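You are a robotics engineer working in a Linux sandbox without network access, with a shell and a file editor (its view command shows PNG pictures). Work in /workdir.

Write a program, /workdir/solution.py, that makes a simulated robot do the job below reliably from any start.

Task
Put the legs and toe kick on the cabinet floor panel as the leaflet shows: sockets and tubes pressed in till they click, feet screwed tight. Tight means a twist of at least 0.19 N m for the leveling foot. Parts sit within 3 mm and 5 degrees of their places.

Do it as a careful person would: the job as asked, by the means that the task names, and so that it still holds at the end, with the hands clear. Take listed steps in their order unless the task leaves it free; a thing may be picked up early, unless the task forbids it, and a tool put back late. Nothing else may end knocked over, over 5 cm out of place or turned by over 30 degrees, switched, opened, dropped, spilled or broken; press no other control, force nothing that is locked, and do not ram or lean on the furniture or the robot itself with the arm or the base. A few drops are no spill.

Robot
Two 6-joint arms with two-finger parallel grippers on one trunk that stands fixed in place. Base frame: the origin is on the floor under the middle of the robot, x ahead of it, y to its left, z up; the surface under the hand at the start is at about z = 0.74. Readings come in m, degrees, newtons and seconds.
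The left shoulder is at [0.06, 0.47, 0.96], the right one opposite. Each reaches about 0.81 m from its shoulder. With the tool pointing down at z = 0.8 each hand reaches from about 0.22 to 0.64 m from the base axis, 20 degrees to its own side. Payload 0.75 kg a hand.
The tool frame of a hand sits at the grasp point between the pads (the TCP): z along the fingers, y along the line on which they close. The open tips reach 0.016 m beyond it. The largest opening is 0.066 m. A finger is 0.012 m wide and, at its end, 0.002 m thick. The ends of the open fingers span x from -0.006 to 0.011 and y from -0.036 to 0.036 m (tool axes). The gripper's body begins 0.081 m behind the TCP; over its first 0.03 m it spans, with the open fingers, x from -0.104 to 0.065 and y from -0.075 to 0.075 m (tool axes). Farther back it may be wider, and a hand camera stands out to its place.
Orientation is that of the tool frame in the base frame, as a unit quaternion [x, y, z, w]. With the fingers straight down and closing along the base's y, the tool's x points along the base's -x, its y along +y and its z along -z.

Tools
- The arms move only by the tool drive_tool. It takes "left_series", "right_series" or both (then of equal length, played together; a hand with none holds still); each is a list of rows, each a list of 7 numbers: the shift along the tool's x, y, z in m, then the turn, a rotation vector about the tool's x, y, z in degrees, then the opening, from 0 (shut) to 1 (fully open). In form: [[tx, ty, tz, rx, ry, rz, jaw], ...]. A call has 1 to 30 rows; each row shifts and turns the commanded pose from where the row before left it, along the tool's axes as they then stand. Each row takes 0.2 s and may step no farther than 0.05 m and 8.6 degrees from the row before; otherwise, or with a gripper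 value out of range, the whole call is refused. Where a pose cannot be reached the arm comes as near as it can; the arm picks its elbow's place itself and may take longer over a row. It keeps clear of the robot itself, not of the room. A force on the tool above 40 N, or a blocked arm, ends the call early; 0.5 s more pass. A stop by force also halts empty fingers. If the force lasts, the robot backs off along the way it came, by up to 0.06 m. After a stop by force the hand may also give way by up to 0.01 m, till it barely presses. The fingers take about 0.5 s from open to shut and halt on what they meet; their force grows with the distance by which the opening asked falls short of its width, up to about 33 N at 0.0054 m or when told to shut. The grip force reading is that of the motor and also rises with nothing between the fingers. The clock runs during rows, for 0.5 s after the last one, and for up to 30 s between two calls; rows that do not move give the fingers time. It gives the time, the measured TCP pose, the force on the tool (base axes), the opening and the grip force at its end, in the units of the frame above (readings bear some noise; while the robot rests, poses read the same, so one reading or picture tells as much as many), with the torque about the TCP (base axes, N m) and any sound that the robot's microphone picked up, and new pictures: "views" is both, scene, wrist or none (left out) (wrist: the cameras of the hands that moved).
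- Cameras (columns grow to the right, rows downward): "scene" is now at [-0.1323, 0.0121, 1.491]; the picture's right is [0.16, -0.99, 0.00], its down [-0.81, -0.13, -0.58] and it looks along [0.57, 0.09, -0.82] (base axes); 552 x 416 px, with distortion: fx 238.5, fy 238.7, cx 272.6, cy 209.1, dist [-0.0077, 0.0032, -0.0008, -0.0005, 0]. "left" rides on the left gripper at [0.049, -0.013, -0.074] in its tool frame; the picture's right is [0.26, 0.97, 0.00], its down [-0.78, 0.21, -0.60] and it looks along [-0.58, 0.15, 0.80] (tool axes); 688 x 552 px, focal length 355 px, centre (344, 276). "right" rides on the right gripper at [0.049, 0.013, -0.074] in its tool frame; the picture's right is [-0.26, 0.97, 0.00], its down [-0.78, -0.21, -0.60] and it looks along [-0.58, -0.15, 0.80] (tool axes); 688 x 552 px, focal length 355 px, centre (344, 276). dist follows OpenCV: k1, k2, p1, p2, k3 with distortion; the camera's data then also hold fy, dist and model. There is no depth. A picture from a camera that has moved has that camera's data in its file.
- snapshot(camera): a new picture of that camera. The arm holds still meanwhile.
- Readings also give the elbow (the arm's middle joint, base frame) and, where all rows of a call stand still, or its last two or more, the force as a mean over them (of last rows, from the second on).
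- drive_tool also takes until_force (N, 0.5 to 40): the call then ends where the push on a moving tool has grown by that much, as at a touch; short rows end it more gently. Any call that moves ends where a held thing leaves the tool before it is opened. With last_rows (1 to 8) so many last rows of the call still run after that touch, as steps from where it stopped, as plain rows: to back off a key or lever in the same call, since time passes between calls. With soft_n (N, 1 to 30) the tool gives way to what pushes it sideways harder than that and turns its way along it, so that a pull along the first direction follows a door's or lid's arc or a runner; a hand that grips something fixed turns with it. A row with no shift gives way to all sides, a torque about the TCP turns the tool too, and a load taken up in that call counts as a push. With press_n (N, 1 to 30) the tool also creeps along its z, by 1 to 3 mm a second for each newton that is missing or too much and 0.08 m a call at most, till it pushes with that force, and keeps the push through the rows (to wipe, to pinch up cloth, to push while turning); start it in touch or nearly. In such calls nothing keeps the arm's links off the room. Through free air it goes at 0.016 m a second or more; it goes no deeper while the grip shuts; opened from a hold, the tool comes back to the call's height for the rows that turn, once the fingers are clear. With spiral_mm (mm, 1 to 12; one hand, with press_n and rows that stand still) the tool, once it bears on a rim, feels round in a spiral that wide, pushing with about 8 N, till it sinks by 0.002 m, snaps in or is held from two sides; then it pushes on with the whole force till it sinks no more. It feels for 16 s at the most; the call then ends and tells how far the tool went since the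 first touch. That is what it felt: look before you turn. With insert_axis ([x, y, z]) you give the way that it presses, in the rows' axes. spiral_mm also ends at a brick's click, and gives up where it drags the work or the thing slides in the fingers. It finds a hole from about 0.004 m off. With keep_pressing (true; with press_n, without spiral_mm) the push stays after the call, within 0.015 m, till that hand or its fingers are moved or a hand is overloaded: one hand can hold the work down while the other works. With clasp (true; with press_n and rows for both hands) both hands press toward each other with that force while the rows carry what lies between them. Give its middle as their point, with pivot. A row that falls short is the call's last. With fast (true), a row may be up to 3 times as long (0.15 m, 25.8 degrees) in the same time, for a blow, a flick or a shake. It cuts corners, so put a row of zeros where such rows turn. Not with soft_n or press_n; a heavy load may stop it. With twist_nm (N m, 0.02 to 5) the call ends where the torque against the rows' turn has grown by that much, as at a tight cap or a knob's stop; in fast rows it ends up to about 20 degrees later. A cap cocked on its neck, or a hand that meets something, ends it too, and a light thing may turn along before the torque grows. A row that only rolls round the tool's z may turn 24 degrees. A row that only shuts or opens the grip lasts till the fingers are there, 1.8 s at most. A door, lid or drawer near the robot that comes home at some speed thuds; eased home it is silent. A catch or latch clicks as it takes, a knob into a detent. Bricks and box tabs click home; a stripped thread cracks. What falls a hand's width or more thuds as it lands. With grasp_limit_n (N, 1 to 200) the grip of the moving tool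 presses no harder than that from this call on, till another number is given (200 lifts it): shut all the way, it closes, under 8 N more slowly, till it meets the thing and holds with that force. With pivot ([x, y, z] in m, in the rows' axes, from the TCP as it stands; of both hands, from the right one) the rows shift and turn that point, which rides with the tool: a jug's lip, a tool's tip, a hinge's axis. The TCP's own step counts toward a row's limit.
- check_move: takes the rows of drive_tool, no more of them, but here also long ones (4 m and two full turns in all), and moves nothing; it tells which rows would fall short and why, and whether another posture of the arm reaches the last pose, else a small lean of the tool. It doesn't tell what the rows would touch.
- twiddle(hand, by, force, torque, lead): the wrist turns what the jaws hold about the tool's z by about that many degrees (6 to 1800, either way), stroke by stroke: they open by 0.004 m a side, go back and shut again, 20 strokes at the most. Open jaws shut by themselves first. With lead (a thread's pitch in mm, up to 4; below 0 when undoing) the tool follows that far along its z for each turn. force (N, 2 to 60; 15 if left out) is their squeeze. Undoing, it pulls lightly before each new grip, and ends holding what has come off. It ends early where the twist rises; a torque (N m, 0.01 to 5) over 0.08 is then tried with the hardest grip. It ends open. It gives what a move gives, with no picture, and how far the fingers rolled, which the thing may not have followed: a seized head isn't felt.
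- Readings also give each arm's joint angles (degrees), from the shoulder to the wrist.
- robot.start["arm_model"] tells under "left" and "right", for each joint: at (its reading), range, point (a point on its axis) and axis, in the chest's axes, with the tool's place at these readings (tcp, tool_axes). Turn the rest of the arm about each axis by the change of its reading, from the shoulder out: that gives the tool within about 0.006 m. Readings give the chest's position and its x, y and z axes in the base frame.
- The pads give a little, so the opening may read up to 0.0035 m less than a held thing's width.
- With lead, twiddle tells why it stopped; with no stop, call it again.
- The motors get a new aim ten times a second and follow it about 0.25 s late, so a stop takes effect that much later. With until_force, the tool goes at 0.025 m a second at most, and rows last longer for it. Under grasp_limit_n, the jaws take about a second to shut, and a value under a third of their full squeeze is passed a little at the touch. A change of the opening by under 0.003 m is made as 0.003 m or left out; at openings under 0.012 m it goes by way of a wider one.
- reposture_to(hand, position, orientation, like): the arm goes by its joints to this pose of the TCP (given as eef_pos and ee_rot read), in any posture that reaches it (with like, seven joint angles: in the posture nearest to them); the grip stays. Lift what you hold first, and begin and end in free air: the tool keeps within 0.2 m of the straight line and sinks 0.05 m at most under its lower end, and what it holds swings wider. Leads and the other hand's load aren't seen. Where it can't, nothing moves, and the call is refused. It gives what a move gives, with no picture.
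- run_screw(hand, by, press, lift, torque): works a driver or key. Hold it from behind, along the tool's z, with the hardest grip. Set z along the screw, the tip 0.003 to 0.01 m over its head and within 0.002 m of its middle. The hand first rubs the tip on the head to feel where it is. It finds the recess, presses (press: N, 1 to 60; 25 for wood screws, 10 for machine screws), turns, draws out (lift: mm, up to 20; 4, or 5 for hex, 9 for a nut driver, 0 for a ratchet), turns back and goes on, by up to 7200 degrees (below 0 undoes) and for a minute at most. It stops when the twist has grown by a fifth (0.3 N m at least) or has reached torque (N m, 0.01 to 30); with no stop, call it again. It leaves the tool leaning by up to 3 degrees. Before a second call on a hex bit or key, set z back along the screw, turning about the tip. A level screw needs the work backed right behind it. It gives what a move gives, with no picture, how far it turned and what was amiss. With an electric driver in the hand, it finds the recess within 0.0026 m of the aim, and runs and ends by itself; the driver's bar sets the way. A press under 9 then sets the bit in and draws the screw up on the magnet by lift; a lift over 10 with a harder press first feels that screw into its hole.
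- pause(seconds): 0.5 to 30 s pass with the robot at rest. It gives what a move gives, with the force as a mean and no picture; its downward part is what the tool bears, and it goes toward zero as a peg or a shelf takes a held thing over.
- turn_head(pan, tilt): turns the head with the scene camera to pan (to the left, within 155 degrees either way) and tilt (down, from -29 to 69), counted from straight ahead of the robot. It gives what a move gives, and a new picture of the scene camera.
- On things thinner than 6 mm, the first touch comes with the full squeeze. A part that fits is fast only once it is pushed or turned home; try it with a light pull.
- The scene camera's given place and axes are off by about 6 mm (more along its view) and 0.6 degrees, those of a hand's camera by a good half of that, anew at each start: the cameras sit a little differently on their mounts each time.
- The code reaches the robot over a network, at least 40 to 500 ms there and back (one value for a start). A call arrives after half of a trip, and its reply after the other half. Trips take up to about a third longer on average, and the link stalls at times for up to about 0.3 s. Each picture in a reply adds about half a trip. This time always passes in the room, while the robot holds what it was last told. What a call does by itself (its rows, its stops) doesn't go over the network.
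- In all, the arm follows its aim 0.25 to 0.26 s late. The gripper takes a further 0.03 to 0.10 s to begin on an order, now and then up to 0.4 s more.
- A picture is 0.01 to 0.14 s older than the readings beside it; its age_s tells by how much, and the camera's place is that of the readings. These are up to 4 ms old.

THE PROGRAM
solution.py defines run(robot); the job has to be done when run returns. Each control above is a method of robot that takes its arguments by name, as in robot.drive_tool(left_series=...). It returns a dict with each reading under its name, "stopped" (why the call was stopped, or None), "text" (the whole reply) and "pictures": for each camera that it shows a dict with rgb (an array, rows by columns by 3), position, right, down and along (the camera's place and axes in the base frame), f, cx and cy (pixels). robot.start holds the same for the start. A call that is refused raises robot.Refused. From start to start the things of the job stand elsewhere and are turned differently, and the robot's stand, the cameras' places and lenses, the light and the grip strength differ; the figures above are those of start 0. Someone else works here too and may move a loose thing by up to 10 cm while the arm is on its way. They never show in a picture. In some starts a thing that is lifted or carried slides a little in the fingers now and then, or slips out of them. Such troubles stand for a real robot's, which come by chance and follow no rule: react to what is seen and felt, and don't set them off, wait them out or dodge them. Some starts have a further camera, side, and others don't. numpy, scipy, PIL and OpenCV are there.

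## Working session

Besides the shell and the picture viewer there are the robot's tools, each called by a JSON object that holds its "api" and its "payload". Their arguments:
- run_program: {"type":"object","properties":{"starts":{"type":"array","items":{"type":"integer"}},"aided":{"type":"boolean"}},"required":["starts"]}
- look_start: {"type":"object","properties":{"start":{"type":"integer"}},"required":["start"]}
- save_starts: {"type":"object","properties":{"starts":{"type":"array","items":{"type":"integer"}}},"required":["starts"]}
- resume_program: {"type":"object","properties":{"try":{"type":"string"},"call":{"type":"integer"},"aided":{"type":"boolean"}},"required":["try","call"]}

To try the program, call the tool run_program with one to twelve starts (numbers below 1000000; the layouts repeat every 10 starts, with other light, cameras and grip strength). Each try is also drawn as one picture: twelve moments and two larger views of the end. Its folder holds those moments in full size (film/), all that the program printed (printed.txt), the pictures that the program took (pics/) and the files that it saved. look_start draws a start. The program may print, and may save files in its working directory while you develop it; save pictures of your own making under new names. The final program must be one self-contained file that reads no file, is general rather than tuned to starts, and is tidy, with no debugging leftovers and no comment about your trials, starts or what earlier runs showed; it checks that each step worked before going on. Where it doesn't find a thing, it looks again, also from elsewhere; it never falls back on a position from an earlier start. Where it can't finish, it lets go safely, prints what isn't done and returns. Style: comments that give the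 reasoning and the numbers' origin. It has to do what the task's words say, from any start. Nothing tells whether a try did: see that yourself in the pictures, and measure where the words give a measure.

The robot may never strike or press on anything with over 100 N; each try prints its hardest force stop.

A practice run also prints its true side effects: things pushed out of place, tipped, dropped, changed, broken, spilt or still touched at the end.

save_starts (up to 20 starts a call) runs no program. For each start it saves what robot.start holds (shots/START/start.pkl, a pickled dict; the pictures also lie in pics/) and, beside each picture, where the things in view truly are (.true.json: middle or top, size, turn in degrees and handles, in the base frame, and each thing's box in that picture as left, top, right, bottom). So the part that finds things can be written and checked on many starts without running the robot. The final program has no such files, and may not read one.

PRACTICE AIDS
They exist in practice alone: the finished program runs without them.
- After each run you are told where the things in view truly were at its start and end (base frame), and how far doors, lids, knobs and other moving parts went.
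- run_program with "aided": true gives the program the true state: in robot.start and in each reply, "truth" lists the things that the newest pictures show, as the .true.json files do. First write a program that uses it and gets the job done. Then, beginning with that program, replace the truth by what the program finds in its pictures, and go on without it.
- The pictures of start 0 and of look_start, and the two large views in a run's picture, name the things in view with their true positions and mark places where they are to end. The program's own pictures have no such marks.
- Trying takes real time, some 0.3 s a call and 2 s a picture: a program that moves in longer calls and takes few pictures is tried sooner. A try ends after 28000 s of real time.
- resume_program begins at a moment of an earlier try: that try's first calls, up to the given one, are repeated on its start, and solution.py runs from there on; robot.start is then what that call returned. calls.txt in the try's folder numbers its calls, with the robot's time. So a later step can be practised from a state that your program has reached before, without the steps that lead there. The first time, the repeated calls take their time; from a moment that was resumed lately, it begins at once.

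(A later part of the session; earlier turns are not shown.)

View /tmp/m1015.png

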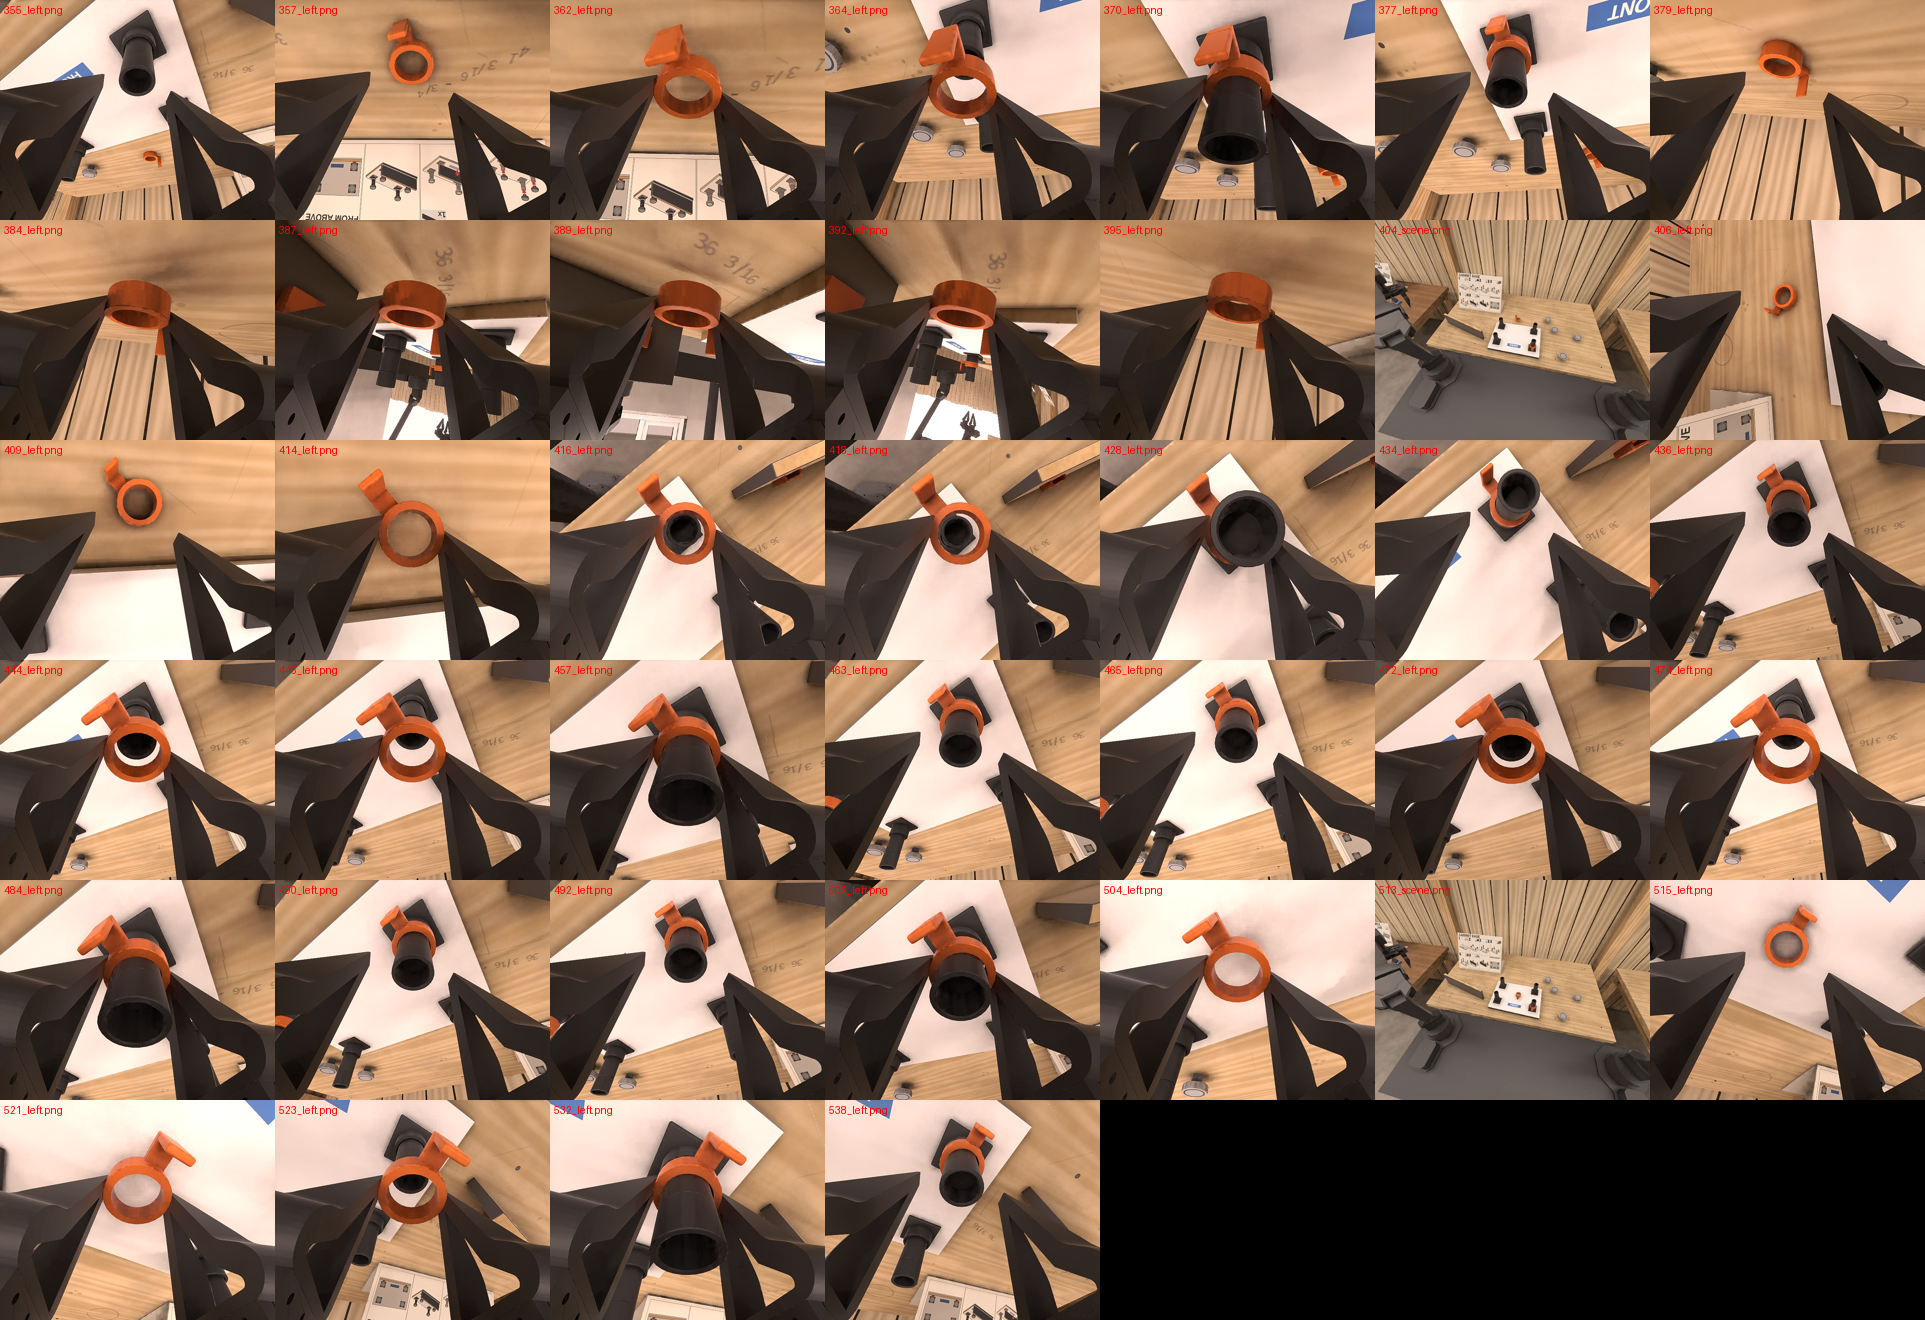

